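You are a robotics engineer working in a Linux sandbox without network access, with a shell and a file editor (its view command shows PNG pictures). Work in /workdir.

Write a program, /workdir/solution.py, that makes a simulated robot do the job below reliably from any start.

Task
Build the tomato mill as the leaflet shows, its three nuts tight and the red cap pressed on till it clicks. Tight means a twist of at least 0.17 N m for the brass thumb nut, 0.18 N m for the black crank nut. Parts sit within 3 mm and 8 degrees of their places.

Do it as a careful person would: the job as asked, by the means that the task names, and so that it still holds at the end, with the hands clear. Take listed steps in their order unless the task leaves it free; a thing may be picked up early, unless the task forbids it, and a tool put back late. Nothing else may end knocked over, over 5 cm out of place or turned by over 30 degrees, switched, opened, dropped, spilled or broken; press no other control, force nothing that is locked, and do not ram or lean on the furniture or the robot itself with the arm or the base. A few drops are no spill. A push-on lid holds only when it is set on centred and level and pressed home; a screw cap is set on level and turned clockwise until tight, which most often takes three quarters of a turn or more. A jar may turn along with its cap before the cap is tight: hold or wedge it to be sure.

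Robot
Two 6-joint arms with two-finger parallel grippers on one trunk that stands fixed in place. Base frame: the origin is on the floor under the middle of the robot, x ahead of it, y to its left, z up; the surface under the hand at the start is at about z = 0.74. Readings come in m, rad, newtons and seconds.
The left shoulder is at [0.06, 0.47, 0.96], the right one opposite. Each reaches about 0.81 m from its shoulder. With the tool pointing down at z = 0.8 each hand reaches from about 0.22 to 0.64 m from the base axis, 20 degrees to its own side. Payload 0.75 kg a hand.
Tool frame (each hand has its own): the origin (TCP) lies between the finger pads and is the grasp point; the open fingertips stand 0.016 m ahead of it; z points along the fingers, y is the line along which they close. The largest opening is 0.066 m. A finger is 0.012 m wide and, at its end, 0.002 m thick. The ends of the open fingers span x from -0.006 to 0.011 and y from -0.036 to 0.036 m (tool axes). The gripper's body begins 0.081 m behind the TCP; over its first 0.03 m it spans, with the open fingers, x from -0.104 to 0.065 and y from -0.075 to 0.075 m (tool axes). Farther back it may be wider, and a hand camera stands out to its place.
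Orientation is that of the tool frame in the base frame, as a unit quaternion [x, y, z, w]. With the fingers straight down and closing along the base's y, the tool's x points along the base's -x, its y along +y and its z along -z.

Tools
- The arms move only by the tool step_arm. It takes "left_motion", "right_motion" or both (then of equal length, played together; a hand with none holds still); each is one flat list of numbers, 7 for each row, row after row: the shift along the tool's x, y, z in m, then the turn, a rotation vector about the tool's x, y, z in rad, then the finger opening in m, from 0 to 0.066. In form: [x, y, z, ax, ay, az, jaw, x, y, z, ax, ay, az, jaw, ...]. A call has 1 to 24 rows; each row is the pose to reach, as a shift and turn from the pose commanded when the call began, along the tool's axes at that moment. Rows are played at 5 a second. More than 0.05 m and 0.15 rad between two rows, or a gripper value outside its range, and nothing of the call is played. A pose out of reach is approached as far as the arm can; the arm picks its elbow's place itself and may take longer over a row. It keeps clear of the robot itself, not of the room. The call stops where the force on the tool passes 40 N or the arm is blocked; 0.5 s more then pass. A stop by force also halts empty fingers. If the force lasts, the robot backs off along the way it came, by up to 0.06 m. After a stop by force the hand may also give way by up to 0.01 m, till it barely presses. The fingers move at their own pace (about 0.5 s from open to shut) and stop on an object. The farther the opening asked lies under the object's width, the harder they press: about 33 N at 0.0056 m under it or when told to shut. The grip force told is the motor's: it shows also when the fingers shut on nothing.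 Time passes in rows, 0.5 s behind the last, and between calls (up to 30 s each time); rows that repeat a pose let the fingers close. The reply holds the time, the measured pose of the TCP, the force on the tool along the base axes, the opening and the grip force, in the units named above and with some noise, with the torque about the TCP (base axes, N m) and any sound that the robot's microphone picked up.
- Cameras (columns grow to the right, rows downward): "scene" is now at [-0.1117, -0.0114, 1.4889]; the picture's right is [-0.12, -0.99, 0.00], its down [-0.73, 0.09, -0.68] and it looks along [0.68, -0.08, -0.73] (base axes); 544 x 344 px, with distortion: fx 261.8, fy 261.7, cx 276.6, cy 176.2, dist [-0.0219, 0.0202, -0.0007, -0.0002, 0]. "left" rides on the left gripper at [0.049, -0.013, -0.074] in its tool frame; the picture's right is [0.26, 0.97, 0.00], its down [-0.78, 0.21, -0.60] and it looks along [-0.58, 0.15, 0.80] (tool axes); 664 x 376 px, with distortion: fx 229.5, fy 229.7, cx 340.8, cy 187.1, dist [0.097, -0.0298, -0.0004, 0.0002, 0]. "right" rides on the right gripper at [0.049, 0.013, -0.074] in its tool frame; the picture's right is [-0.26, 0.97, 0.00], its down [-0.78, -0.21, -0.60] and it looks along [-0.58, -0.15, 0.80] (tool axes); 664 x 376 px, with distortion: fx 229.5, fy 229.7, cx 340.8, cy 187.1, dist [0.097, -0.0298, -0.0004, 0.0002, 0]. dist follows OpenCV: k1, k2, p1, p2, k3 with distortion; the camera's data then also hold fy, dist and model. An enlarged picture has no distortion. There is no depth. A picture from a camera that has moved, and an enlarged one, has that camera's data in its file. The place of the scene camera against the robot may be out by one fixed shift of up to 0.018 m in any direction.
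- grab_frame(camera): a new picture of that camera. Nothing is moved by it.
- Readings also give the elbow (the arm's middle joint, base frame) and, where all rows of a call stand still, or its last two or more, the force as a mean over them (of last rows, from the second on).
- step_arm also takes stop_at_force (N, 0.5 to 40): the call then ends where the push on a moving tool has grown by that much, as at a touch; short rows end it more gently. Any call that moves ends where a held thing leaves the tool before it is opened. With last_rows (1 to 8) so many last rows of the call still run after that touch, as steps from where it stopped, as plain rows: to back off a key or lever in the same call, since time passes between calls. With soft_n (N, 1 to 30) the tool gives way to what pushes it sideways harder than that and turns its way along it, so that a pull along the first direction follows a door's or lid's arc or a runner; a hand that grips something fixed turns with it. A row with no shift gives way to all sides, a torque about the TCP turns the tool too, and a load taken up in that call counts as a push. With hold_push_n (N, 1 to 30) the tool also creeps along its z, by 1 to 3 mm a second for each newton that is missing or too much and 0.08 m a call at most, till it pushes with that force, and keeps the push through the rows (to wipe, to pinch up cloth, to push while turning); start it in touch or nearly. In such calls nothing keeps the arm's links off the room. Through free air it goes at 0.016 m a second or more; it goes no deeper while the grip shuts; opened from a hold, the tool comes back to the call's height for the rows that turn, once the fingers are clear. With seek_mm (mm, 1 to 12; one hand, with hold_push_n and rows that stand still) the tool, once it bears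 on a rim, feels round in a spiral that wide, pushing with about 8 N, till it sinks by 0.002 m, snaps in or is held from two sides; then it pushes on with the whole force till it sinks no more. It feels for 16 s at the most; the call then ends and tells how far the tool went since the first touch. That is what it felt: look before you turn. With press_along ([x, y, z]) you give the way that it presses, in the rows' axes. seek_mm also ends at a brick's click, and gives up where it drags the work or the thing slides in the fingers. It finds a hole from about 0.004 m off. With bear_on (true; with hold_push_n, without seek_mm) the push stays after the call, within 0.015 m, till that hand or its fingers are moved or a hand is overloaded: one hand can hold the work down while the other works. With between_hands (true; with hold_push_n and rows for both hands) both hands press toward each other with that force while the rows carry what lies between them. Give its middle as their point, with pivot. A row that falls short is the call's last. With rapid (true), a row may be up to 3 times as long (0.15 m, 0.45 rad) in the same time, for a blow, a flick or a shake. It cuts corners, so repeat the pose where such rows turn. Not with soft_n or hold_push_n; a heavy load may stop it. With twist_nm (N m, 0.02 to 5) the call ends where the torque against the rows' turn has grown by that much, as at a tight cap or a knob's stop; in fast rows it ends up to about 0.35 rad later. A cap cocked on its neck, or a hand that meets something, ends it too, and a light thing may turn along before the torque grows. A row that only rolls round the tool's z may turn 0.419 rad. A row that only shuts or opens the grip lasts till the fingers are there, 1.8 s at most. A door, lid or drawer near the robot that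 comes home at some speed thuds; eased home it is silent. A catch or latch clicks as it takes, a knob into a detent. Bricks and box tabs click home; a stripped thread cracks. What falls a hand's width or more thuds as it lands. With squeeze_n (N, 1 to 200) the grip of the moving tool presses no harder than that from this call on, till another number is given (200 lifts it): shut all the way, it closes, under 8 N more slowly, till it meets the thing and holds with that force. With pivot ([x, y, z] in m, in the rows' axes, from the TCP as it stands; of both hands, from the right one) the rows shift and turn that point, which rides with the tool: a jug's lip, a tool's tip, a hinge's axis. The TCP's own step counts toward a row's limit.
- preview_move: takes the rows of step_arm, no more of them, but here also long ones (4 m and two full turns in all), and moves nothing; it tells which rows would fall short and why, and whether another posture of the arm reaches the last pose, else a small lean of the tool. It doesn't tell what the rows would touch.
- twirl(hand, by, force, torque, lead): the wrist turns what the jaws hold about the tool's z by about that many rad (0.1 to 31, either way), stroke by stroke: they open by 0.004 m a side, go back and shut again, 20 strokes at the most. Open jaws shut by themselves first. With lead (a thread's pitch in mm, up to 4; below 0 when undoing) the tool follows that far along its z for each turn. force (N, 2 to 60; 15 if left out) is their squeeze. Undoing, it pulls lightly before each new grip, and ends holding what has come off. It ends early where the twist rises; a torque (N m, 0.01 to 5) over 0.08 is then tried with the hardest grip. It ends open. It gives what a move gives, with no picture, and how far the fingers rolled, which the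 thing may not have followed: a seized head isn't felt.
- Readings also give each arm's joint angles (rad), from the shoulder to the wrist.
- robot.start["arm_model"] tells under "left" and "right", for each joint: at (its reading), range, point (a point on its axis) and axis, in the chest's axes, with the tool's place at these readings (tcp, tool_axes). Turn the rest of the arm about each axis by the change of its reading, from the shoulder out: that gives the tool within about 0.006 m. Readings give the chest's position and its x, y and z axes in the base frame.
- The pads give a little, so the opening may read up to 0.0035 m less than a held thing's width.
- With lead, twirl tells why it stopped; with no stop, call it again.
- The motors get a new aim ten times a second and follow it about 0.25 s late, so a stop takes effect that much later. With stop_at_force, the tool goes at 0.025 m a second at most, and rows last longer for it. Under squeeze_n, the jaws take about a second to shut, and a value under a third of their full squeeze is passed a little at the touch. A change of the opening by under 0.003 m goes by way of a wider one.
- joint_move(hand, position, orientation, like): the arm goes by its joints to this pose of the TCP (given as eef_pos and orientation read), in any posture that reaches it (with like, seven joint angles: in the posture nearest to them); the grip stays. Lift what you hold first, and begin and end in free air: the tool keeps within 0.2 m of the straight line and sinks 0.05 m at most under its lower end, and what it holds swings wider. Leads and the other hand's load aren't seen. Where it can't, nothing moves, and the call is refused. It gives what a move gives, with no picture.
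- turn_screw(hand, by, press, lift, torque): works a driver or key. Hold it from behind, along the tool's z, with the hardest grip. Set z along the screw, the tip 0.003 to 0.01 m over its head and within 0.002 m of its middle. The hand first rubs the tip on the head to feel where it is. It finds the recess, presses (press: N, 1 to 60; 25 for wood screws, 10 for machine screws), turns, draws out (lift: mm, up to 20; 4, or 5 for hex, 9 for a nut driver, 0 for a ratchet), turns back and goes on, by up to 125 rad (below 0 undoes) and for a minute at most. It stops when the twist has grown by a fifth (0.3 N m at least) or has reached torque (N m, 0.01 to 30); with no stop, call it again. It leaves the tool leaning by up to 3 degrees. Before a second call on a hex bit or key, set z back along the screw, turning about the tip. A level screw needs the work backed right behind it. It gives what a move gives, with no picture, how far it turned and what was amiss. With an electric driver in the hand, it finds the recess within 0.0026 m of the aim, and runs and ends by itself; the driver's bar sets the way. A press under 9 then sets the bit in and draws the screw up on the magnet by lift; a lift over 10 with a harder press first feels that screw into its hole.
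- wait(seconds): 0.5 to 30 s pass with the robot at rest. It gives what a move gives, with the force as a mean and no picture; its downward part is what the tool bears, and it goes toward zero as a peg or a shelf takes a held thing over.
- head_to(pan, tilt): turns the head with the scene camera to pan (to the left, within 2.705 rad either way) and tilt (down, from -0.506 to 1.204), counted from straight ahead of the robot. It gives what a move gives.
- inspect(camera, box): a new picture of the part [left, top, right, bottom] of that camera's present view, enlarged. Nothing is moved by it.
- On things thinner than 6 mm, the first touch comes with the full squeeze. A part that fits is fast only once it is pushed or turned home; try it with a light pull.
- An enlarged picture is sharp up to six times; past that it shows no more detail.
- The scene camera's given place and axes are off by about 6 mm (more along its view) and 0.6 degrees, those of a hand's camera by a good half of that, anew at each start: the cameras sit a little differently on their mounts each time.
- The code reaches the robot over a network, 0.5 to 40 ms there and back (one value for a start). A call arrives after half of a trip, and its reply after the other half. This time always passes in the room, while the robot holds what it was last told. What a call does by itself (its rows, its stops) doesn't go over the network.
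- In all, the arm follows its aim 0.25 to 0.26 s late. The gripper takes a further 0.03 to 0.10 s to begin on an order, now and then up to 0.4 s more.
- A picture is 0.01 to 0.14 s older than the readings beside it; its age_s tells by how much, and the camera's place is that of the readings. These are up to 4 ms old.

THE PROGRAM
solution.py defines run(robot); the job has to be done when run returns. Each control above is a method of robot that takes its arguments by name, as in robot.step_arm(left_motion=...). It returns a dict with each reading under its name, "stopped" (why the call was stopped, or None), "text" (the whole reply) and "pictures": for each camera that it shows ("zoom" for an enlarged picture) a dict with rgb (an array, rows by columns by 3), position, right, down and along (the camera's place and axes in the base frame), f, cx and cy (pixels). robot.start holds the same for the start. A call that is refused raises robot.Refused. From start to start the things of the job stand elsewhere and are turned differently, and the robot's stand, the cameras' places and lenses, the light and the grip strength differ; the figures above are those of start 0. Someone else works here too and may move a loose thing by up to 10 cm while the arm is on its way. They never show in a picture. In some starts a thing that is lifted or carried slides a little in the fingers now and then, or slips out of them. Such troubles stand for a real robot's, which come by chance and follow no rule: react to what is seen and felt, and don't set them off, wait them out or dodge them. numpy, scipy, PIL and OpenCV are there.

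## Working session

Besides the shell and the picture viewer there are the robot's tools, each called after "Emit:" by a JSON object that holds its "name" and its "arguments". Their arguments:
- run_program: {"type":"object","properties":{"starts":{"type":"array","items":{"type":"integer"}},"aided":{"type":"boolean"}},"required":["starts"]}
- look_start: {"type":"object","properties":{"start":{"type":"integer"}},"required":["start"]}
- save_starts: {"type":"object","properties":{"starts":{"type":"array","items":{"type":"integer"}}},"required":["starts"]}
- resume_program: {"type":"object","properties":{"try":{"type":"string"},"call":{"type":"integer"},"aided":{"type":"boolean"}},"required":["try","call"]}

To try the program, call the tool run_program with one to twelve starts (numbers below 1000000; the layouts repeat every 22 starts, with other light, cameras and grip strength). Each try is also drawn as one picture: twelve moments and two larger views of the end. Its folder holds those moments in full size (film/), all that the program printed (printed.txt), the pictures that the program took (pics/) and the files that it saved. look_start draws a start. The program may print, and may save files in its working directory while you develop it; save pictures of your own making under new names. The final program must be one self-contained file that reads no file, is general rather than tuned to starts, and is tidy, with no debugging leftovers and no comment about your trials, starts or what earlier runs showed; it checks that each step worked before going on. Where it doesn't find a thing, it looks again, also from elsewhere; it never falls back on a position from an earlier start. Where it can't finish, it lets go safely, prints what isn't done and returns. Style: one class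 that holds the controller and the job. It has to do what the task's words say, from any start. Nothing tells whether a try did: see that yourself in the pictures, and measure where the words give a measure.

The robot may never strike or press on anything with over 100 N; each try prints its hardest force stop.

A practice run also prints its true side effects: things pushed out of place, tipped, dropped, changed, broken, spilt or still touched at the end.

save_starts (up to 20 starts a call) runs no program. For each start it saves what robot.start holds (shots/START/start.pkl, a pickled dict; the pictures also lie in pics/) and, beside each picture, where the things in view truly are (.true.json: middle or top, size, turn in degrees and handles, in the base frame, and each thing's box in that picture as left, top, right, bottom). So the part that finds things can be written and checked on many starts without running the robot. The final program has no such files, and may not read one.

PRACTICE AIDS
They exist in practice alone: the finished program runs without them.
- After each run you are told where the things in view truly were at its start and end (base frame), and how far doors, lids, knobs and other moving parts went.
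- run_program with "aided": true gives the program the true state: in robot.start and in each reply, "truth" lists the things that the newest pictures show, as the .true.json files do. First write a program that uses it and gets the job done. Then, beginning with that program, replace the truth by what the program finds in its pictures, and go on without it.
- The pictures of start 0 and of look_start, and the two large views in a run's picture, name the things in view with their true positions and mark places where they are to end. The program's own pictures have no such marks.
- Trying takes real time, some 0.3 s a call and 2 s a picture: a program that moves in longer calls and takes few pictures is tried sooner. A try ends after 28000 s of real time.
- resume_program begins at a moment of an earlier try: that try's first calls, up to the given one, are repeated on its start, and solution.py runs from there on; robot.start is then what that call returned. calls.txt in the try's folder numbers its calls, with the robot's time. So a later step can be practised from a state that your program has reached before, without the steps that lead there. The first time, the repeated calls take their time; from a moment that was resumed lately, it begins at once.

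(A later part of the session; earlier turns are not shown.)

```bash
cd /workdir; cat src/e_tables.py; sed -n 1,282p src/h_look.py; cat runs/038_start93/printed.txt; cat /tmp/sel93.json
```

```text
# ---------------------------------------------------------------- what is known beforehand

PARTS = {'stand': 'stand', 'bowl': 'bowl', 'hopper': 'hopper', 'sieve': 'sieve', 'rotor': 'rotor',
         'bridge': 'bridge', 'first brass nut': 'brass', 'second brass nut': 'brass', 'crank': 'crank',
         'black nut': 'black', 'grip': 'grip', 'cap': 'cap'}

# turn: the angle after which a part looks the same again, 0 for a round one; weight in N.
Kind = namedtuple('Kind', 'radius half_width height middle turn weight colour')
KINDS = {
    'stand': Kind(0.122, 0.068, 0.158, 0.0, np.pi, 0.0, 'green'),
    'bowl': Kind(0.061, 0.061, 0.052, 0.0, 0.0, 2.0, 'red'),
    'hopper': Kind(0.107, 0.074, 0.066, 0.0, np.pi, 2.0, 'grey'),
    'sieve': Kind(0.047, 0.047, 0.020, 0.0, 0.0, 0.7, 'grey'),
    'rotor': Kind(0.045, 0.045, 0.092, 0.0, np.pi / 2, 0.8, 'grey'),
    'bridge': Kind(0.107, 0.014, 0.010, 0.0, np.pi, 1.0, 'green'),
    'crank': Kind(0.041, 0.011, 0.055, 0.028, 2 * np.pi, 0.5, 'green'),
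    'grip': Kind(0.013, 0.013, 0.036, 0.0, 0.0, 0.1, 'brown'),
    'brass': Kind(0.013, 0.013, 0.013, 0.0, 0.0, 0.2, 'yellow'),
    'black': Kind(0.014, 0.014, 0.014, 0.0, 0.0, 0.1, 'black'),
    'cap': Kind(0.009, 0.009, 0.014, 0.0, 0.0, 0.05, 'red'),
}

# How the small parts can topple, and where they are then taken: a point and the width there, in mm.
SIDEWAYS, UPSIDE_DOWN = rot_y(np.pi / 2), rot_y(np.pi)
FALLS = {'brass': [SIDEWAYS, UPSIDE_DOWN], 'black': [SIDEWAYS, UPSIDE_DOWN], 'cap': [SIDEWAYS, UPSIDE_DOWN],
         'grip': [SIDEWAYS], 'crank': [rot_y(1.72) @ rot_z(s * np.pi / 2) for s in (1, -1)],
         'rotor': [rot_y(1.92) @ rot_z(np.pi / 4 - 0.37)]}
WAISTS = {'brass': ((0, 0, 8.8), 24.9), 'black': ((0, 0, 8.8), 27.5), 'cap': ((0, 0, 8.6), 17.3),
          'grip': ((0, 0, 21), 25), 'crank': ((PIN, 0, 32), 8.9), 'rotor': ((0, 0, 60), 10.8)}

# Ranges of redness, blueness and brightness, as logarithms against the table's wood.
COLOURS = {
    'green': ((-9, -0.25), (-9, 9), (-9, 9)),
    'red': ((0.36, 9), (-0.05, 9), (-9, 9)),
    'yellow': ((-0.1, 0.4), (-9, -0.38), (-9, 9)),
    'grey': ((-0.25, -0.02), (0.09, 9), (-0.9, 0.15)),
    'brown': ((0.1, 0.6), (-0.4, 0.2), (-9, -0.85)),
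    'black': ((-0.25, 0.08), (0.05, 9), (-9, -0.65)),
    'wood': ((-0.07, 0.07), (-0.12, 0.12), (-0.4, 0.3)),
    'white': ((-0.25, -0.04), (0.12, 9), (-0.35, 9)),
}
TABLE_AREA = np.array([[0.19, -0.72], [0.76, 0.68]])

# An arm's errors: joint offsets, joint flex per N m, shifts of its base and its tip, and a local rest.
ERROR_GROUPS = (6, 12, 15, 18)
ARM_DOUBT = np.diag(np.r_[np.radians([1, 1, 1, 2.5, 2.5, 2.5]), np.radians([0, 0.15, 0.3, 0.6, 0.6, 0]), [2 * MM] * 6,
                          [1.0 * MM] * 3, np.radians([0.18] * 3)] ** 2)
POSTURE_SCALE = np.array([1.0, 1.0, 1.0, 0.7, 0.7, 0.4])
HEAD_DOUBT = spread(10, 10, 10, 0.7, 0.7, 0.7)

# How far beyond a joint's reading its aim must lie: per N m of load, at rest, and against the friction.
DRIVE = np.array([[-13, 0, 4.5], [-2.7, 0, 3.3], [-3, 0, 3.4], [-14.5, 0, 0.6], [-11, 0, 0.6], [-20, -6, 0]]) * 1e-3
DRIVE_DOUBT = np.array([[0, 1, 1.5], [0.6, 2, 0.7], [0.6, 2, 0.7], [2, 1.5, 0], [2, 1.5, 0], [0, 2, 0]]) * 1e-3
DRIVE_DRIFT, DRIVE_NOISE = np.diag([0, 0.9e-3, 0.05e-3]) ** 2, 2e-3
SHOULDER, WRIST, FLICK = np.eye(6)[1], np.arange(6) > 2, 0.026 * np.eye(6)[5]
FINE = np.array([0.3 * MM, 0.3 * MM, 0.6 * MM, 0.007, 0.007, 0.006])  # the tool's finest shifts and turns

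# Where the right hand looks over the table from (the left one mirrors it): place, tilt, roll, lean.
SURVEY = [((0.28, -0.40, 1.03), 0.35, -0.4, 0.3), ((0.50, -0.36, 1.06), 0.1, -1.9, 0.0),
          ((0.56, -0.21, 1.08), 0.5, -2.6, 0.0), ((0.40, -0.20, 1.04), -0.1, -0.6, -0.4),
          ((0.32, -0.08, 1.04), 0.05, 0.9, 0.0), ((0.46, -0.04, 1.07), 0.5, 2.3, 0.2),
          ((0.34, -0.24, 1.06), 0.1, 0.3, 0.3)]

# Postures: out of the way and out of the head's view; and high over the table, to pass through.
PARKED = np.array([-0.05, -0.55, 2.1, 0.0, 1.55, 0.0])
RAISED = np.array([0, -0.08, 1.46, 0, 1.6, 0])

# Covariances of what is not known about a part: its model, its place in the fingers, on the table and in the mill.
SHAPE_DOUBT = spread(0.2, 0.2, 0.3, 0.2, 0.2, 0.2)
HELD_DOUBTS = [spread(0.7, 0.4, 0.5, 0.4, 0.6, 0.4), spread(2, 0.6, 2, 3, 5, 2), spread(6, 1, 6, 8, 15, 5)]
TABLE_SLIP, MILL_SLIP, CRANK_TURN = spread(12, 12, 0, 0, 0, 8), spread(4, 4, 0, 0, 0, 2.5), spread(0, 0, 0, 0, 0, 9)
SEAT_DOUBT, LOOSE_DOUBT = spread(0.7, 0.7, 0.7, 0.5, 0.5, 1), spread(2, 2, 4, 3, 3, 5)
THREAD_DOUBTS = [spread(0.2, 0.2, 0.4, 0.2, 0.2, 0), spread(2, 2, 2, 1, 1, 0)]

CRANKED = ('crank', 'black', 'grip', 'cap')  # what turns with the crank
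PADS = np.array([0, 0, 9 * MM])  # where the fingers touch a part, in the tool's frame
LEAST_SHARE, LEAST_SCORE = 0.5, 0.35  # how well an outline has to fit a picture to count
TOUCH, BEARING = 4.0, 8.0  # upward forces, in N, that tell of a touch and of a load
LEAD, WAIST_LEAD = 0.011, 0.095  # how far an aim may run ahead of the tool, in m, and of the waist, in rad
PITCH, CRANK_PLAY = 1.0 * MM, 0.16  # the threads' pitch; the rotor's play in the crank, in rad
TIGHT = 0.26  # the twist, in N m, that a nut has to bear: what the task asks, and the reading's error
ROLLS = np.linspace(-2.7, 2.7, 19)  # the last joint's range for turning a nut
NUT_OPENING, NUT_GRASP = 0.038, 0.0205  # the fingers' opening round a nut, and the tool's height over its foot

# Where each part goes, in the leaflet's order and in mm: the part that it is placed by and its place on that one;
# the heights above that place at which it is clear of the mill, first meets something and counts as in; how far to
# the side it may then seem to be; the points that have to mate.
Seat = namedtuple('Seat', 'support place clear entry floor aside points', defaults=(6, [(0, 0, 0)]))
HOLES = np.array([(STUD, 0, 0), (-STUD, 0, 0)])
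SEATS = {
    'bowl': Seat('stand', (0, 0, 14), 50, 4, 2.5, 1.5),
    'hopper': Seat('stand', (0, 0, 72.3), 60, 22.4, 3, points=HOLES + (0, 0, 63.3)),
    'sieve': Seat('hopper', (0, 0, 2.9), 85, 9, 2.5),
    'rotor': Seat('sieve', (0, 0, 4.1), 85, 16, 2.5, 15),
    'bridge': Seat('stand', (0, 0, 138.5), 55, 19.5, 3, points=HOLES),
    'first brass nut': Seat('stand', (STUD, 0, 147.7), 35, 10.3, 8.3),
    'second brass nut': Seat('stand', (-STUD, 0, 147.7), 35, 10.3, 8.3),
    'crank': Seat('rotor', (0, 0, 71.9), 45, 20.1, 2.5),
    'black nut': Seat('rotor', (0, 0, 80.7), 35, 11.3, 9.3),
    'grip': Seat('crank', (PIN, 0, 8.8), 65, 46.1, 2.5),
    'cap': Seat('crank', (PIN, 0, 45.6), 30, 9.3, 3),
}


def survey_poses(hand):
    """The tool poses from which a hand's camera looks over the table."""
    return [pointing(hand, place * np.array([1, SIDE[hand], 1]), *angles) for place, *angles in SURVEY]


def built_place(name):
    """Where a part belongs in the stand's frame, with the crank along its x."""
    return np.array(SEATS[name].place) * MM + built_place(SEATS[name].support) if name in SEATS else np.zeros(3)


def workability(sites):
    """The reach that is to spare, for one or many poses of the stand.

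    Each nut needs one arm straight above it, and the other arm has to get at the crank."""
    ranges = np.array([[norm((sites @ [x * MM, 0, 0, 1])[..., :2] - shoulder(hand)[:2]) for hand in SIDE]
                       for x in (0, STUD, -STUD)])
    return np.minimum(0.552 - ranges.min(axis=1).max(axis=0), 0.70 - ranges[0].max(axis=0))


    # ------------------------------------------------------------ looking

    def middle(self, part):
        return middle_of(part.kind, part.pose)

    def screens_for(self, picture, part):
        """The picture's screens and the parts that may stand between its camera and this part."""
        eye, found = picture.eye[:3, 3], list(picture.screens)
        for other in self.parts.values():
            if other is not part and other.pose is not None and gap_to_line(
                    self.middle(other), eye, self.middle(part)) < girth(part.kind) + girth(other.kind):
                found.append((other.shape, other.pose))
        return found

    def observe(self, picture, part, slips=(0,)):
        """Measures a part in a picture and refines the estimate; None if too little of it can show.

        slips: covariances, from the likeliest on, of what may have happened to the part unseen."""
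        pivot = self.middle(part)
        H = self.sensitivity(picture, pivot, part)
        bodies, screens = [(part.shape, part.pose)], self.screens_for(picture, part)
        prior, enough = H @ self.covariance @ H.T + SHAPE_DOUBT, 14
        if np.trace(prior[:3, :3]) > (2.5 * MM) ** 2 or len(slips) > 1:
            enough = np.clip(0.25 * len(outline(picture, bodies, margin=-2000)[0]), 10, 60)
        if len(outline(picture, bodies, screens)[0]) < enough:
            return None
        prior += depth_doubt(part.kind, pivot - picture.eye[:3, 3])
        priors = [prior + H[:, part.slot] @ (slip + np.zeros((6, 6))) @ H[:, part.slot].T for slip in slips]
        fits = [match(picture, bodies, pivot, prior, screens) for prior in priors]
        likely = [i for i, found in enumerate(fits) if surprise(found, priors[i]) < 30]
        i = max(likely, key=lambda i: merit(fits[i], priors[i]) - (0.03 if part.hand else 0.12) * i, default=None)
        if i is None or fits[i].share < LEAST_SHARE:
            return False
        self.covariance[part.slot, part.slot] += slips[i]
        self.absorb(H, priors[i], fits[i])
        return True

    def observe_all(self, picture):
        """Measures all parts that no hand holds; gives the outcome by their names."""
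        return {part.name: self.observe(picture, part)
                for part in sorted(self.lying(), key=lambda part: -KINDS[part.kind].radius)}

    def face_tabs(self, pictures):
        """Looks all round the hopper, whose funnel fits at any turn, for its tabs; gives the turn that it notes."""
        hopper, turns = self.parts['hopper'], np.arange(-52, 53) * 0.03
        views = [(picture, self.screens_for(self.placed(picture), hopper) + [(FUNNEL, hopper.pose)])
                 for picture in pictures]
        scores = np.sum([[agreement(picture, [(TABS, hopper.pose @ spin(a))], screens, 60) for a in turns]
                         for picture, screens in views], axis=0)
        turn = turns[scores.argmax()] * (scores.max() > 1.3 * max(scores[len(turns) // 2], 0) + 0.25)
        hopper.pose = hopper.pose @ spin(turn)
        if hopper.hand:
            hopper.in_hand = hopper.in_hand @ spin(turn)
        return turn

    def groups(self):
        """The parts of the mill that may slide as one, and those that may turn as one, with their doubts."""
        groups = (self.built(), MILL_SLIP), (self.built('rotor'), CRANK_TURN), (self.built(*CRANKED), CRANK_TURN)
        return [(parts, doubt) for parts, doubt in groups if parts]

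    def move_group(self, parts, move, doubt):
        """Notes a common move of parts, about the first one's origin, and the doubt about it."""
        origin, G = parts[0].pose[:3, 3], np.zeros((len(self.covariance), 6))
        for part in parts:
            part.pose = nudged(part.pose, move, origin)
            G[part.slot] = lever(origin, part.pose[:3, 3])
        self.covariance += G @ doubt @ G.T

    def jostle(self):
        """Allows for the little that a touch may have moved the mill and turned its crank."""
        for parts, doubt in self.groups():
            self.move_group(parts, np.zeros(6), doubt / 50)

    def track(self, picture, parts, doubt):
        """Lets a group of parts follow a larger move, if a picture shows that they have made one."""
        bodies, names = [(part.shape, part.pose) for part in parts], [part.name for part in parts]
        screens = picture.screens + [(part.shape, part.pose) for part in self.parts.values() if part.name not in names
                                     and part.pose is not None and (part.hand or part.mounted)]
        seen = outline(picture, bodies, screens)[0]
        if len(seen) < 80:
            return
        pivot = seen.mean(axis=0)
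        H = self.sensitivity(picture, pivot, parts[0])
        A, prior = H[:, parts[0].slot], H @ self.covariance @ H.T + 4 * SHAPE_DOUBT
        still, wide = merit(match(picture, bodies, pivot, prior, screens, 1), prior), prior + A @ doubt @ A.T
        if still < 0.72:
            moved = match(picture, bodies, pivot, wide, screens)
            if merit(moved, wide) > max(still + 0.08, LEAST_SHARE):
                self.move_group(parts, doubt @ A.T @ np.linalg.solve(wide, moved.move), doubt / 10)

    def observe_mill(self, picture):
        """Measures the parts of the mill; gives the outcome by their names. Only the head sees the mill whole."""
        for parts, doubt in self.groups():
            if picture.camera == 'scene' or doubt is CRANK_TURN:
                self.track(picture, parts, doubt)
        return {part.name: self.observe(picture, part) for part in self.built()}

    def head_view(self):
        return self.snap('scene', apply(self.parts['stand'].pose, 0.1 * Z), 0.125)

    def lock_on(self, picture):
        """Matches all parts as one, for a camera whose place is known only roughly."""
        pivot = on_plane(picture, picture.centre, TABLE)
        H = self.sensitivity(picture, pivot)
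        prior, bodies = H @ self.covariance @ H.T + HEAD_DOUBT, [(part.shape, part.pose) for part in self.lying()]
        eye, fits = picture.eye, []
        for roll in (-0.09, -0.045, 0, 0.045, 0.09):
            turn = np.r_[0, 0, 0, roll * eye[:3, 2]]
            for score, by in slide(picture, [(shape, nudged(T, turn, pivot)) for shape, T in bodies], 90,
                                   picture.screens, 2):
                fits.append((score, turn + np.r_[eye[:3, :2] @ by * norm(pivot - eye[:3, 3]) / picture.f, 0, 0, 0]))
        fits = [fit([picture], bodies, pivot, prior, picture.screens, (20, 12, 8, 6, 4, 3), start)
                for _, start in sorted(fits, key=lambda pair: -pair[0])[:5]]
        found = max(fits, key=lambda found: found.share * found.count ** 0.3, default=None)
        if found and found.share > 0.3:
            blunt = np.linalg.inv(np.linalg.inv(found.information) + spread(3, 3, 3, 0.7, 0.7, 0.7))
            self.absorb(H, prior, found._replace(information=blunt))
            return True
        return False

    def find_mount(self, hand, pictures):
        """Measures where a hand's camera sits against its fingers."""
        mount, shape = camera_mount(hand), fingers(self.arms[hand].opening)
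        for picture in pictures:
            picture.eye = mount
        prior, pivot, axes = spread(3, 3, 3, 0.3, 0.3, 0.3), mount[:3, 3], mount[:3, :3]
        starts = [(score, np.r_[axes @ np.r_[by * (0.08 + depth) / picture.f, depth], 0, 0, 0])
                  for picture, depth in product(pictures, np.arange(-6, 7) * 0.003)
                  for score, by in slide(picture, [(shape, shift(depth * axes[:, 2]))], 45, count=1)]
        fits = [fit(pictures, [(shape, np.eye(4))], pivot, prior, (), (12, 8, 6, 4, 3, 2), start)
                for _, start in sorted(starts, key=lambda pair: -pair[0])[:18:2]]
        best = max(fits, key=lambda found: found.share)
        if best.share < 0.85:
            raise Trouble('the %s camera does not make out its fingers' % hand)
        self.arms[hand].mount = inv(nudged(np.eye(4), best.move, pivot)) @ mount

    def tie(self, part, support, doubt):
        """Lets a part share the errors of the part that it sits on."""
        A = lever(support.pose[:3, 3], part.pose[:3, 3])
        self.covariance[part.slot] = A @ self.covariance[support.slot]
        self.covariance[:, part.slot] = self.covariance[:, support.slot] @ A.T
        self.covariance[part.slot, part.slot] += doubt

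    def follow_stand(self, last):
        """Lets what is mounted go along with the stand, which has moved from the pose last."""
        stand = self.parts['stand']
        for part in self.built():
            if part is not stand:
                part.pose = stand.pose @ inv(last) @ part.pose
                self.tie(part, stand, SEAT_DOUBT)

    def lay(self, part, T, doubt):
        """Notes that a part lies on the table at about the pose T, give or take doubt (mm)."""
        rest = rest_of(part.kind, T)
        axis = 0 if abs(rest[2, 2]) > 0.99 else 2
        part.pose = pose(rot_z(heading(T[:3, axis]) - heading(rest[:3, axis])), [*T[:2, 3], TABLE]) @ rest
        turn_doubt = min(doubt, 4) if KINDS[part.kind].turn or axis else 0.1
        self.forget(part.slot, spread(doubt, doubt, 0.2, 0.1, 0.1, turn_doubt))

    def sorted_out(self, picture):
        """The picture sorted by colour, with the furniture and the known parts struck out."""
        picture.screens += [(part.shape, part.pose) for part in self.lying()] + [(self.furniture[-1], np.eye(4))]
        sort_colours(picture)
        return picture

    def scan_table(self):
        """Enlarged head pictures that cover the table."""
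        return [self.sorted_out(self.snap('scene', np.array([0.41, y, TABLE]), 0.22)) for y in (0.36, 0.0, -0.38)]

    def find_furniture(self):
        """Notes the table's edge and what the arms must keep clear of."""
        picture = self.snap('scene')
        sort_colours(picture)
        self.furniture, self.table = [DECK, leaflet_block(picture)], table_top(picture)

    def adopt(self, part, find):
        """Takes a find into the estimate."""
        self.lay(part, find.pose, 30)
        H = self.sensitivity(find.picture, self.middle(part), part)
        self.absorb(H, H @ self.covariance @ H.T + SHAPE_DOUBT,
                    Fit(np.zeros(6), np.linalg.inv(spread(3, 3, 3, 2, 2, 2)), 1, 1))

    def discover(self, part, pictures, ways):
        """Searches colour-sorted pictures for a part that lies in one of the given ways."""
        find = spot(pictures, part.kind, ways)
        if find.score < LEAST_SCORE:
            return False
        self.adopt(part, find)
        for picture in pictures:
            picture.unexplained &= ~covered(picture, [(part.shape, part.pose)])
        return True

    def examine(self, part):
        """Looks at a part on the table from close by; tells whether it is there, and notes how it lies."""
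        hand = min(SIDE, key=lambda hand: norm(self.middle(part) - shoulder(hand)))
        self.park(OTHER[hand])
        self.post_camera(hand, part, self.middle(part), 0.7)
        picture = self.close_up(hand, part, 0.025)
        picture.screens = self.screens_for(picture, part)
        find, part.pose = recognise(picture, part.kind, part.pose), None
        if find:
            self.adopt(part, find)
            if part.kind == 'hopper':
                self.face_tabs([picture, self.close_up('scene', part)])
            self.observe(picture, part)
        return find is not None

    def survey(self):
        """Finds the parts with the head, then learns both arms' errors by looking at them from all over."""
        for hand in SIDE:
            self.follow(hand, [self.arms[hand].q, PARKED])
        self.read(self.robot.head_to(pan=0.0, tilt=0.87))
        self.find_furniture()
        tiles = self.scan_table()
        for part in sorted(self.parts.values(), key=lambda part: -KINDS[part.kind].radius):
            self.discover(part, tiles, [np.eye(4)])
        pictures = []
        for hand, arm in self.arms.items():
            seen = []
            for view in survey_poses(hand):
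                self.follow(hand, [arm.q, self.reachable(hand, view)])
                seen.append(self.snap(hand))
            self.follow(hand, [arm.q, PARKED])
            self.find_mount(hand, seen)
            locked = 0
            for picture in (seen[i] for i in (6, 3, 4, 5, 2, 1, 0)):
                locked += locked < 3 and self.lock_on(self.placed(picture))
                if locked:
                    self.observe_all(picture)
            pictures += seen
            self.loosen(hand)
        if self.parts['hopper'].pose is not None:
            self.face_tabs(pictures + tiles)
        # A second pass, from the first one's result, is free of its errors of linearisation.
        for arm in self.arms.values():
            self.forget(arm.slot, np.diag(np.diag(ARM_DOUBT) * np.r_[[0.1] * 6, [1] * 18]))
        self.forget(self.head.slot, HEAD_DOUBT / 10)
        for part in self.lying():
            self.lay(part, part.pose, 3)
        outcomes = [self.observe_all(self.placed(picture)) for picture in pictures + tiles]
        for part in self.lying():
            seen = [outcome[part.name] for outcome in outcomes]
            if seen.count(True) <= seen.count(False):
                part.pose = None
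        self.find_furniture()

    def close_up(self, hand, part, margin=0.012):
        return self.snap(hand, self.middle(part), girth(part.kind) + margin)

    def look_at(self, hand, part, margin=0.012):
        """Measures a part in an enlarged picture of a hand's camera."""
        return self.observe(self.close_up(hand, part, margin), part)

    def search_views(self):
        """Pictures to search in: those of the head, then those of each hand from all over the table."""
        for hand in SIDE:
            self.park(hand)
        yield self.scan_table()
        for hand in SIDE:
            for view in survey_poses(hand)[1:]:
                self.travel(hand, view)
                yield [self.sorted_out(self.snap(hand))]
            self.park(hand)

    def regain(self, part):
        """Finds a part again, anywhere on the table; one that is not there may still be on the mill."""
        last, mounted = part.pose, part.mounted
        part.pose, part.mounted = None, False
        try:
            found = any(self.discover(part, pictures, rests(part.kind)) and self.examine(part)
                        for pictures in self.search_views())
        finally:
            if part.pose is None and mounted:
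                part.pose, part.mounted = last, True
        if not found and not mounted:
            raise Hopeless('the %s is nowhere to be seen' % part.name)
        if part.kind == 'stand' and last is not None:
            part.pose = max(part.pose @ spins(np.pi), key=lambda T: T[:3, 0] @ last[:3, 0])
            self.follow_stand(last)
        elif part.mounted:
            self.tie(part, self.parts[SEATS[part.name].support], LOOSE_DOUBT)

Trouble: the cap does not stay upright
Trouble: the cap does not stay upright
Trouble: the cap does not stay upright
Trouble: the cap does not stay upright
Trouble: the cap does not stay upright
Giving up: the cap does not stay upright
Not done: bowl, hopper, sieve, rotor, bridge, first brass nut, second brass nut, crank, black nut, grip, cap, last turn of the crank
["runs/038_start93/pics/091_zoom.png", "runs/038_start93/pics/124_zoom.png", "runs/038_start93/pics/153_zoom.png", "runs/038_start93/pics/181_zoom.png", "runs/038_start93/pics/209_zoom.png", "runs/038_start93/pics/238_zoom.png", "runs/038_start93/pics/269_zoom.png", "runs/038_start93/pics/296_zoom.png", "runs/038_start93/pics/323_zoom.png", "runs/038_start93/pics/350_zoom.png", "runs/038_start93/pics/377_zoom.png", "runs/038_start93/pics/408_zoom.png", "runs/038_start93/pics/435_zoom.png", "runs/038_start93/pics/461_zoom.png", "runs/038_start93/pics/488_zoom.png", "runs/038_start93/pics/514_zoom.png", "runs/038_start93/pics/544_zoom.png", "runs/038_start93/pics/571_zoom.png", "runs/038_start93/pics/599_zoom.png", "runs/038_start93/pics/626_zoom.png", "runs/038_start93/pics/653_zoom.png", "runs/038_start93/pics/684_zoom.png", "runs/038_start93/pics/711_zoom.png", "runs/038_start93/pics/736_zoom.png", "runs/038_start93/pics/763_zoom.png", "runs/038_start93/pics/789_zoom.png"]
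```

```bash
cd /workdir; cat dev/replay.py; ls runs/038_start93 | head; cat runs/038_start93/pics/091_zoom.json; sed -n 1,197p src/g_class.py
```

```text
"""Replays the survey of a saved run offline."""
from t_mount import *
class Replay:
    class Refused(Exception): pass
    def __init__(s,run):
        s.dir='/workdir/runs/'+run; s.tr=pickle.load(open(s.dir+'/trace.pkl','rb')); s.i=0
        s.pics=sorted(glob.glob(s.dir+'/pics/*_zoom.png')); s.j=0
        s.start=dict(s.tr[0][3]); s.start['pictures']={c:s.shot(s.dir+'/pics/000_%s.png'%c) for c in ('scene','left','right')}
    def shot(s,f):
        j=json.load(open(f[:-3]+'json')); j['rgb']=np.array(Image.open(f).convert('RGB')); return j
    def inspect(s,**k):
        s.j+=1; return {'pictures':{'zoom':s.shot(s.pics[s.j-1])}}
    def nxt(s,**k):
        s.i+=1; return s.tr[s.i-1][3]
    step_arm=joint_move=head_to=nxt
class Rep(MillBuilder):
    def follow(s,hand,corners):
        tr=s.robot.tr
        while 'hand' not in tr[s.robot.i][1]: s.robot.i+=1
        s.read(s.robot.nxt())
    def loosen(s,hand):
        for _ in range(6): s.read(s.robot.nxt())
    def snap(s,*a):
        p=super().snap(*a); s.shots=getattr(s,'shots',[])+[p]; return p
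def replay(run):
    m=Rep(Replay(run)); m.survey(); return m
if __name__=='__main__':
    t=time.time(); m=replay(sys.argv[1]); o=load(sys.argv[1]+'/ck_00*_survey'); print(time.time()-t)
    for n,p in m.parts.items(): print(n,None if p.pose is None else mmdeg(twist(o.parts[n].pose,p.pose)))
def shots(run):
    """The survey's pictures, placed by the saved estimate."""
    class Light(Rep):
        def find_furniture(s): s.snap('scene')
        def sorted_out(s,p): return p
        def discover(s,*a): pass
        def find_mount(s,*a): pass
        def lock_on(s,*a): return False
    l=Light(Replay(run)); l.survey(); m=load(run+'/ck_00*_survey')
    return m,[m.placed(p) for p in l.shots]
calls.txt
film
film.png
pics
printed.txt
solution.py
{"position": [0.4669, -0.2011, 0.9099], "right": [-0.8036, 0.5597, -0.2022], "down": [0.1422, 0.5105, 0.848], "along": [0.5778, 0.6527, -0.4899], "f": 1278.4, "cx": 314.3, "cy": 447.5, "age_s": 0.02}# ---------------------------------------------------------------- the controller and the job

class Trouble(Exception):
    """A step did not go as it should."""


class Hopeless(Trouble):
    """A thorough search has come to nothing."""


class Astray(Trouble):
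    """A part is not where it was thought to be."""

    def __init__(self, part, how):
        super().__init__('the %s %s' % (part.name, how))
        self.part = part


class MillBuilder:
    """Drives the arms, keeps the estimate of the scene, and builds the mill step by step."""

    def __init__(self, robot):
        self.robot = robot
        self.covariance = np.zeros((0, 0))
        self.head = SimpleNamespace(error=np.zeros(6), slot=self.new_slot(HEAD_DOUBT))
        self.arms = {hand: SimpleNamespace(
            q=None, aim=None, jaw=OPEN, opening=OPEN, force=None, twist=None, held=None,
            mount=camera_mount(hand), error=np.zeros(len(ARM_DOUBT)), slot=self.new_slot(ARM_DOUBT),
            looked_from=np.zeros(6), drive=DRIVE.copy(),
            drive_doubt=np.array([np.diag(row ** 2) for row in DRIVE_DOUBT]))
            for hand in SIDE}
        self.parts = {name: SimpleNamespace(
            name=name, kind=kind, shape=SHAPES[kind], pose=None, slot=self.new_slot(np.eye(6)),
            hand=None, in_hand=None, source=None, fitter=None, mounted=False, visited=[])
            for name, kind in PARTS.items()}
        self.furniture, self.table, self.deck_margin = [DECK], None, MM
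        self.worker, self.sound = 'right', ''
        self.lenses, self.undone = robot.start['pictures'], [*SEATS, 'last turn of the crank']
        self.read(robot.start)
        for arm in self.arms.values():
            arm.aim = arm.q

    # ------------------------------------------------------------ the estimate

    def new_slot(self, doubt):
        """Adds unknowns with this covariance to the estimate; gives their indices."""
        first = len(self.covariance)
        self.covariance = np.pad(self.covariance, (0, len(doubt)))
        self.covariance[first:, first:] = doubt
        return slice(first, first + len(doubt))

    def forget(self, slot, doubt):
        """Gives some unknowns a fresh covariance, tied to nothing else."""
        self.covariance[slot], self.covariance[:, slot] = 0, 0
        self.covariance[slot, slot] = doubt

    def read(self, reply):
        """Takes in a reply's readings; the tool's pose is told more finely than the joint angles."""
        weights = np.array([6, 6, 6, 1, 1, 1.0])
        for hand, arm in self.arms.items():
            q = np.delete(np.array(reply[hand + '_joint angles']), 2)
            told = pose(Rotation.from_quat(reply[hand + '_orientation']).as_matrix(), reply[hand + '_eef_pos'])
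            J = jacobian(hand, q) * weights[:, None]
            arm.q = q + np.linalg.solve(J.T @ J + np.eye(6), J.T @ (weights * twist(forward(hand, q), told)))
            arm.opening, arm.force = reply[hand + '_opening'], np.array(reply[hand + '_contact_force'])
            arm.twist = -told[:3, 2] @ reply[hand + '_ft_torque']
        self.sound = reply.get('heard') or self.sound
        self.carry()
        return reply

    def carry(self):
        """Lets the held parts follow their hands."""
        for hand, arm in self.arms.items():
            if arm.held:
                arm.held.pose = self.tool(hand) @ arm.held.in_hand

    def loads(self, hand, q, push=np.zeros(3)):
        """The torques on an arm's joints, with the part that it holds and a push of the tool."""
        held = self.arms[hand].held
        return joint_loads(hand, q, -push - (KINDS[held.kind].weight * Z if held else 0))

    def tool(self, hand, q=None):
        """The true pose of the tool at the joint readings q, or as it stands."""
        arm = self.arms[hand]
        q = arm.q if q is None else q
        offsets, flex, base, tip, local = np.split(arm.error, ERROR_GROUPS)
        return nudged(shift(base) @ forward(hand, q + offsets + flex * self.loads(hand, q)) @ shift(tip), local)

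    def joints(self, hand, T):
        """The joint readings at which the tool truly has the pose T; None if it cannot get there."""
        offsets, flex, base, tip, local = np.split(self.arms[hand].error, ERROR_GROUPS)
        true = inverse(hand, shift(-base) @ nudged(T, -local) @ shift(-tip))
        if np.isnan(true).any():
            return None
        q = true - offsets - flex * self.loads(hand, true - offsets)
        q = true - offsets - flex * self.loads(hand, q)
        q[5] = wrap(q[5])
        return q if np.all((q > JOINT_LOW) & (q < JOINT_HIGH)) else None

    def snap(self, camera, point=None, radius=None):
        """A picture, of the whole view or enlarged about a point of the room."""
        native = self.lenses[camera]
        size = np.array(native['rgb'].shape[1::-1])
        middle, half = size / 2, size / 2
        if point is not None:
            seen = apply(inv(self.head.pose if camera == 'scene' else self.tool(camera) @ self.arms[camera].mount),
                         point)
            depth = max(seen[2], 0.03)
            slope = np.clip(seen[:2] / depth, -1.4, 1.4)
            slope *= 1 + native['dist'][0] * (slope @ slope) + native['dist'][1] * (slope @ slope) ** 2
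            half = size / size[1] * np.clip(native['f'] * radius / depth, size[1] / 12, size[1] / 2)
            middle = np.clip(native['f'] * slope + [native['cx'], native['cy']], half, size - half)
        box = [int(round(value)) for value in (*(middle - half), *(middle + half))]
        shot = self.robot.inspect(camera=camera, box=box)['pictures']['zoom']
        picture = make_picture(shot['rgb'], shot['f'], (shot['cx'], shot['cy']), None)
        picture.camera, picture.arms = camera, {hand: (arm.q, arm.opening) for hand, arm in self.arms.items()}
        if camera == 'scene':
            axes = Rotation.from_matrix(np.c_[shot['right'], shot['down'], shot['along']]).as_matrix()
            self.head.pose = picture.told = pose(axes, shot['position'])
            self.covariance[self.head.slot, self.head.slot] += HEAD_DOUBT / 1000
        return self.placed(picture)

    def placed(self, picture):
        """Gives a picture its camera's pose and its screens as they are estimated now."""
        picture.screens = []
        for hand, (q, opening) in picture.arms.items():
            picture.screens.append((fingers(opening), self.tool(hand, q)))
            if hand == picture.camera:
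                picture.eye = self.tool(hand, q) @ self.arms[hand].mount
            else:
                picture.screens.append((Shape(balls=[self.balls(hand, q, opening)[2 * len(FINGER_BALLS):]]), np.eye(4)))
        if picture.camera == 'scene':
            picture.eye = nudged(picture.told, self.head.error)
        return picture

    def arm_columns(self, hand, q, pivot):
        """How each error of an arm moves its tool about the pivot."""
        # What the model of the arm leaves unexplained holds only near the posture in which it was seen.
        arm = self.arms[hand]
        local, kept = slice(arm.slot.stop - 6, arm.slot.stop), np.exp(-norm((q - arm.looked_from) * POSTURE_SCALE))
        arm.looked_from = q
        arm.error[-6:] *= kept
        self.covariance[local] *= kept
        self.covariance[:, local] *= kept
        self.covariance[local, local] += (1 - kept ** 2) * ARM_DOUBT[-6:, -6:]
        self.carry()
        T, J = self.tool(hand, q), jacobian(hand, q + arm.error[:6])
        columns = np.c_[J, J * self.loads(hand, q), np.eye(6, 3), np.eye(6, 3) @ T[:3, :3], np.eye(6)]
        return lever(T[:3, 3], pivot) @ columns

    def sensitivity(self, picture, pivot, part=None):
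        """How each error of the estimate moves a part, about the pivot, against a picture's camera.

        A held part's own error is a move about the pads, in the tool's axes."""
        H = np.zeros((6, len(self.covariance)))
        if part and part.hand:
            H[:, self.arms[part.hand].slot] = self.arm_columns(part.hand, picture.arms[part.hand][0], pivot)
            T = self.tool(part.hand)
            H[:, part.slot] = lever(apply(T, PADS), pivot) @ np.kron(np.eye(2), T[:3, :3])
        elif part:
            H[:, part.slot] = lever(part.pose[:3, 3], pivot)
        if picture.camera == 'scene':
            picture.eye = nudged(picture.told, self.head.error)
            H[:, self.head.slot] = -lever(picture.eye[:3, 3], pivot)
        else:
            hand = picture.camera
            H[:, self.arms[hand].slot] -= self.arm_columns(hand, picture.arms[hand][0], pivot)
            self.placed(picture)
        return H

    def absorb(self, H, prior, found):
        """The Kalman update for a fit that was made with this prior."""
        gain = self.covariance @ H.T @ np.linalg.inv(prior)
        self.covariance -= gain @ (prior - np.linalg.inv(np.linalg.inv(prior) + found.information)) @ gain.T
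        self.covariance = (self.covariance + self.covariance.T) / 2
        change = gain @ found.move
        for owner in (self.head, *self.arms.values()):
            owner.error += change[owner.slot]
        for part in self.parts.values():
            if part.hand:
                part.in_hand = nudged(part.in_hand, change[part.slot], PADS)
            elif part.pose is not None:
                part.pose = nudged(part.pose, change[part.slot])
        self.carry()

    def lying(self):
        """The parts whose place is known and that no hand holds."""
        return [part for part in self.parts.values() if part.pose is not None and not part.hand]

    def loose(self):
        """The parts on the table that are still to be mounted."""
        return [part for part in self.lying() if not part.mounted and part.kind != 'stand']

    def built(self, *kinds):
        """The parts of the mill so far, or those of some kinds."""
        return [part for part in self.lying() if part.mounted and (part.kind in kinds or not kinds)]
```

```bash
cd /workdir; sed -n 1,155p src/d_grasps.py; grep -n "def choose_turn" -A40 src/i_plan.py; nproc
```

```text
# ---------------------------------------------------------------- grasps

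# pose: the tool in the part's frame; final: good enough to mount the part with, not just to move it.
Grasp = namedtuple('Grasp', 'pose width opening tilt final cost')
Transfer = namedtuple('Transfer', 'cost hand grasp turn')
TILTS = (0.0, 0.15, 0.3, 0.45, 0.6, 0.7, 0.8, 0.9, 1.0, 1.1, -0.2)
EASY_MARGINS = np.array([0.2, 0.2, 0.45, 0.5, 0.53, 0.6, 0.2, 0.2, 0.3, 0.5, 0.15, 0.6])
LEAST_MARGINS = np.tile([0.06, 0.02, 0.05, 0.1, 0.04, 0.08], 2)
STAND_OFF, LIFT = 0.055, 0.04


def pinch(point, azimuth, tilt, lean=0.0, depth=6.0, floor=1.5):
    """The tool's pose with its pads on a point (mm) at depth behind the tips, and the tips above floor."""
    R = rot_z(azimuth) @ rot_x(lean) @ rot_y(np.pi - tilt)
    p = np.array(point, float) - R @ [np.clip(8 * abs(tilt), 0, 3), 0, 16 - depth]
    lowest = min((p + R @ [x, 0, 16])[2] for x in (-1, 8.6))
    return pose(R, (p + max(0.0, floor - lowest) * Z) * MM)


def grasps(kind):
    """The ways to take a part that stands upright."""
    found = []

    def add(point, width, azimuths=(0.0,), steepest=0.8, room=18, cost=0.0, **how):
        for azimuth, tilt in product(azimuths, TILTS):
            found.append(Grasp(pinch(rot_z(azimuth) @ point if 'lean' in how else point, azimuth, tilt, **how),
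                               width * MM, (width + room) * MM, tilt, abs(tilt) <= steepest, cost + 1.5 * tilt ** 2))

    if kind == 'bowl':
        for s in (1, -1):
            add((0, 56.5 * s, 43), 4, room=26, lean=-0.29 * s, depth=8)
    elif kind == 'hopper':
        for s, azimuth in product((1, -1), (-0.6, -0.3, 0.0, 0.3, 0.6)):
            add((0, 68.2 * s, 56), 3, [azimuth], room=26, cost=azimuth ** 2, lean=-0.38 * s, depth=9)
    elif kind == 'sieve':
        add((0, 0, 13), 16, steepest=0.3, depth=7, floor=5)
    elif kind == 'rotor':
        add((0, 0, 60), 10.8, np.arange(6) * np.pi / 12, depth=9)
    elif kind == 'bridge':
        for x in (-40, 0, 25, 60):
            add((x, 0, 5), 24, cost=((x - 25) / 60) ** 2, depth=4)
        for x in (0, 25, 45):
            add((x, 0, 5), 24, room=9, cost=1.5 + ((x - 25) / 60) ** 2, depth=4)
        for lean in (-0.12, 0.12):
            add((0, 0, 7), 24, steepest=-1, room=12, cost=2.0, lean=lean, depth=4)
    elif kind == 'crank':
        add((24, 0, 5), 20, [np.pi], depth=4)
        add((28, 0, 5), 20, [0.0], cost=0.5, depth=4)
        add((PIN, 0, 32), 8.9, np.arange(24) * np.pi / 12, cost=2.0, depth=8)
    elif kind == 'grip':
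        add((0, 0, 21), 25, depth=8)
        add((0, 0, 29), 24, steepest=-1, cost=1.0, depth=5)
    elif kind == 'cap':
        add((0, 0, 8), 17.3, steepest=0.45, floor=2.5)
    else:
        add((0, 0, 8.8), 24.9 if kind == 'brass' else 27.5, steepest=0, floor=2.5)
    return found


def rests(kind):
    """The ways in which a part can come to lie on the table: upright first, then on its side, then upside down."""
    found = []
    for R in [np.eye(3)] + FALLS.get(kind, []):
        points = edges(SHAPES[kind], R.T @ (9 * Y), MM)[0]
        found.append(pose(R, -(points @ R[2]).min() * Z) if found else np.eye(4))
    return found


def rest_of(kind, T):
    """The rest that comes nearest to how a part lies in the pose T."""
    return min(rests(kind), key=lambda rest: 5 * abs(rest[2, 2] - T[2, 2]) + norm(rest[2, :3] - T[2, :3]))


def turning_grasps(kind, rest, goal):
    """The ways to take a part that lies in one rest with which it can be put down in another."""
    point, width = WAISTS[kind]
    ways = [Grasp(inv(rest) @ pinch(apply(rest, np.array(point) * MM) / MM, azimuth, tilt, depth=4), width * MM,
                  (width + 16) * MM, tilt, False, 0.0) for azimuth in (0, np.pi) for tilt in np.arange(-9, 12) * 0.1]
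    balls = np.vstack([FINGER_BALLS, BODY_BALLS])
    return [way for way in ways if all(
        np.all(apply(T @ way.pose, balls[:, :3])[:, 2] > balls[:, 3]) for T in (rest, goal))]


def backed(T, far=STAND_OFF):
    """Where one or many tool poses are come to from: back along the fingers, or more steeply if they slant much."""
    back = -T[..., :3, 2]
    rise = np.clip((0.8 - back[..., 2:]) * 6, 0, 1.2) * (back[..., 2:] > 0.45)
    moved = np.array(T)
    moved[..., :3, 3] += far * unit(back + rise * Z)
    return moved


def finger_balls():
    """Balls (x, y, z, radius in mm) that fill one finger, counted from its pad."""
    balls = []
    for t, count in ((0.025, 3), (0.12, 3), (0.24, 3), (0.38, 3), (0.56, 3), (0.8, 3), (1.1, 2), (1.4, 2)):
        r = 0.8 + 10.1 * t
        balls += [(x, 1.0 + 15.9 * t, 16 - 60 * t, r) for x in np.linspace(r - 1 - 21.5 * t, 8.6 + 12.2 * t - r, count)]
    return np.array(balls)


FINGER_BALLS = finger_balls() * MM
BODY_BALLS = np.array([(x, y, -97, 16) for x in (-21, 6) for y in np.linspace(-61, 61, 7)]
                      + [(x, 0, z, 26) for x in (-42, -62, -82) for z in (-102, -130)]
                      + [(46, y, z, 23) for y in (-16, 16) for z in (-90, -112)]
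                      + [(0, 0, z, 42) for z in (-135, -165, -200)]) * MM
DECK = block([(x, y, z) for x in (-300, 175) for y in (-700, 700) for z in (0, 833)])


def nimbleness(radius):
    """The gaps round the fingertips' small balls count for more: they are led more closely."""
    return np.clip(6 * MM / radius, 1, 5)


def part_balls(shape):
    """Balls along a part's edges, to keep it clear of things while it is carried."""
    points = edges(shape, np.array([9.0, 0, 0]), 0.014)[0]
    return np.c_[points, np.full(len(points), 6 * MM)]


def posture_cost(q):
    """Grows as an arm stretches, folds, or nears a joint's limit or the wrist's singularity."""
    margins = np.concatenate([q - JOINT_LOW, JOINT_HIGH - q], axis=-1)
    cost = 2.0 * np.sum(np.clip(1 - margins / EASY_MARGINS, 0, 1) ** 2, axis=-1)
    cost += 0.15 * q[..., 3] ** 2 + 0.03 * q[..., 5] ** 2
    cost += 6 * np.clip(2 - (margins / LEAST_MARGINS).min(axis=-1), 0, 1)
    return np.where(np.all(margins > LEAST_MARGINS, axis=-1), cost, np.inf)


def spine(kind, T):
    """The ends of the line along a part's footprint; the footprint lies within half_width of it."""
    kind = KINDS[kind]
    return [(T @ [kind.middle + s * (kind.radius - kind.half_width), 0, 0, 1])[..., :2] for s in (1, -1)]


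def middle_of(kind, T):
    return apply(T, [KINDS[kind].middle, 0, KINDS[kind].height / 2])


def girth(kind):
    """The radius of a ball round a part's middle that holds all of it."""
    return np.hypot(KINDS[kind].radius, KINDS[kind].height / 2)


def depth_doubt(kind, ray):
    """A part that is a little larger than its model looks nearer; ray leads from the camera to it."""
    along = np.r_[ray * (0.005 + 0.2 * MM / girth(kind)), 0, 0, 0]
    return np.outer(along, along)


def spins(period):
    """Turns about z in steps of period, or all round if that is 0."""
    return np.array([spin(a) for a in np.arange(0, 2 * np.pi - 1e-6, period or np.pi / 18)])


243:    def choose_turn(self, part):
244-        """A move that stands a fallen part up, or readies it for the next quarter turn, or frees it; and its goal."""
245-        obstacles, (spots, room) = self.obstacles(part), self.free_spots(part)
246-        spots, room = spots[spots[:, 0, 0] == 1], room[spots[:, 0, 0] == 1]
247-        rest, (upright, side) = rest_of(part.kind, part.pose), rests(part.kind)[:2]
248-        awkward = [np.abs(norm(spots[:, :2, 3] - shoulder(hand)[:2]) - 0.42) - 2 * np.minimum(room, 0.07)
249-                   + 0.2 * norm(spots[:, :2, 3] - part.pose[:2, 3]) + 0.2 * np.abs(spots[:, 1, 3])
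250-                   + 5 * np.maximum(0.33 - spots[:, 0, 3], 0) for hand in SIDE]
251-        places = np.vstack(spots[np.argsort(awkward, axis=1)[:, :21:5].ravel(), None] @ spins(np.pi / 4))
252-        steps = [(side, upright), (rest, side)] if rest[2, 2] < -0.99 else [(upright, None), (rest, upright)]
253-        for goal, then in steps + [(rest, None)]:
254-            targets = places[::8 if goal[2, 2] < -0.99 else 1] @ goal
255-            if then is not None:
256-                ways = turning_grasps(part.kind, goal, then)
257-                later = [self.transfer(part, T, T @ inv(goal) @ spins(np.pi / 6) @ then, ways, obstacles)
258-                         for T in targets]
259-                targets = targets[[plan is not None and plan.cost < 8 for plan in later]]
260-            ways = turning_grasps(part.kind, rest, goal)
261-            plan = len(targets) and self.transfer(part, part.pose, targets, ways, obstacles)
262-            if plan:
263-                return plan, targets[0] @ plan.turn
264-        raise Hopeless('there is no way to stand the %s up again' % part.name)
265-
266-    def choose_drag(self, site):
267-        """The best next pull on one of the stand's posts toward a site: hand, grasp and the shift."""
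268-        stand, best = self.parts['stand'], (np.inf, None)
269-        for s in (1, -1):
270-            post = shift([s * STUD * MM, 0, 0])
271-            left = ((site - stand.pose) @ post)[:3, 3]
272-            by = left * min(1.0, 0.1 / (norm(left) + 1e-9))
273-            ways = [Grasp(post @ pinch((0, 0, height), azimuth, tilt, depth=10), 0.0148, 0.036, tilt, False,
274-                          (height - 45) / 50 + (tilt - 0.75) ** 2)
275-                    for height in (50, 75) for azimuth in np.arange(24) * np.pi / 12 for tilt in (0.65, 0.8, 0.95)]
276-            places = np.array([shift(t * by) @ stand.pose for t in (0, 0.33, 0.67, 1.1)])
277-            for hand in SIDE:
278-                paths, costs = self.ease(hand, places, ways, 0)
279-                costs = costs.max(axis=0) + [grasp.cost for grasp in ways] - 8 * norm(left) / max(
280-                    norm((site - stand.pose) @ [k * STUD * MM, 0, 0, 1]) for k in (1, -1))
281-                for i in np.argsort(costs):
282-                    if costs[i] < best[0]:
283-                        cost = costs[i] + self.crowding(hand, np.vstack(paths[:, i, :2]), ways[i].opening,
2
```

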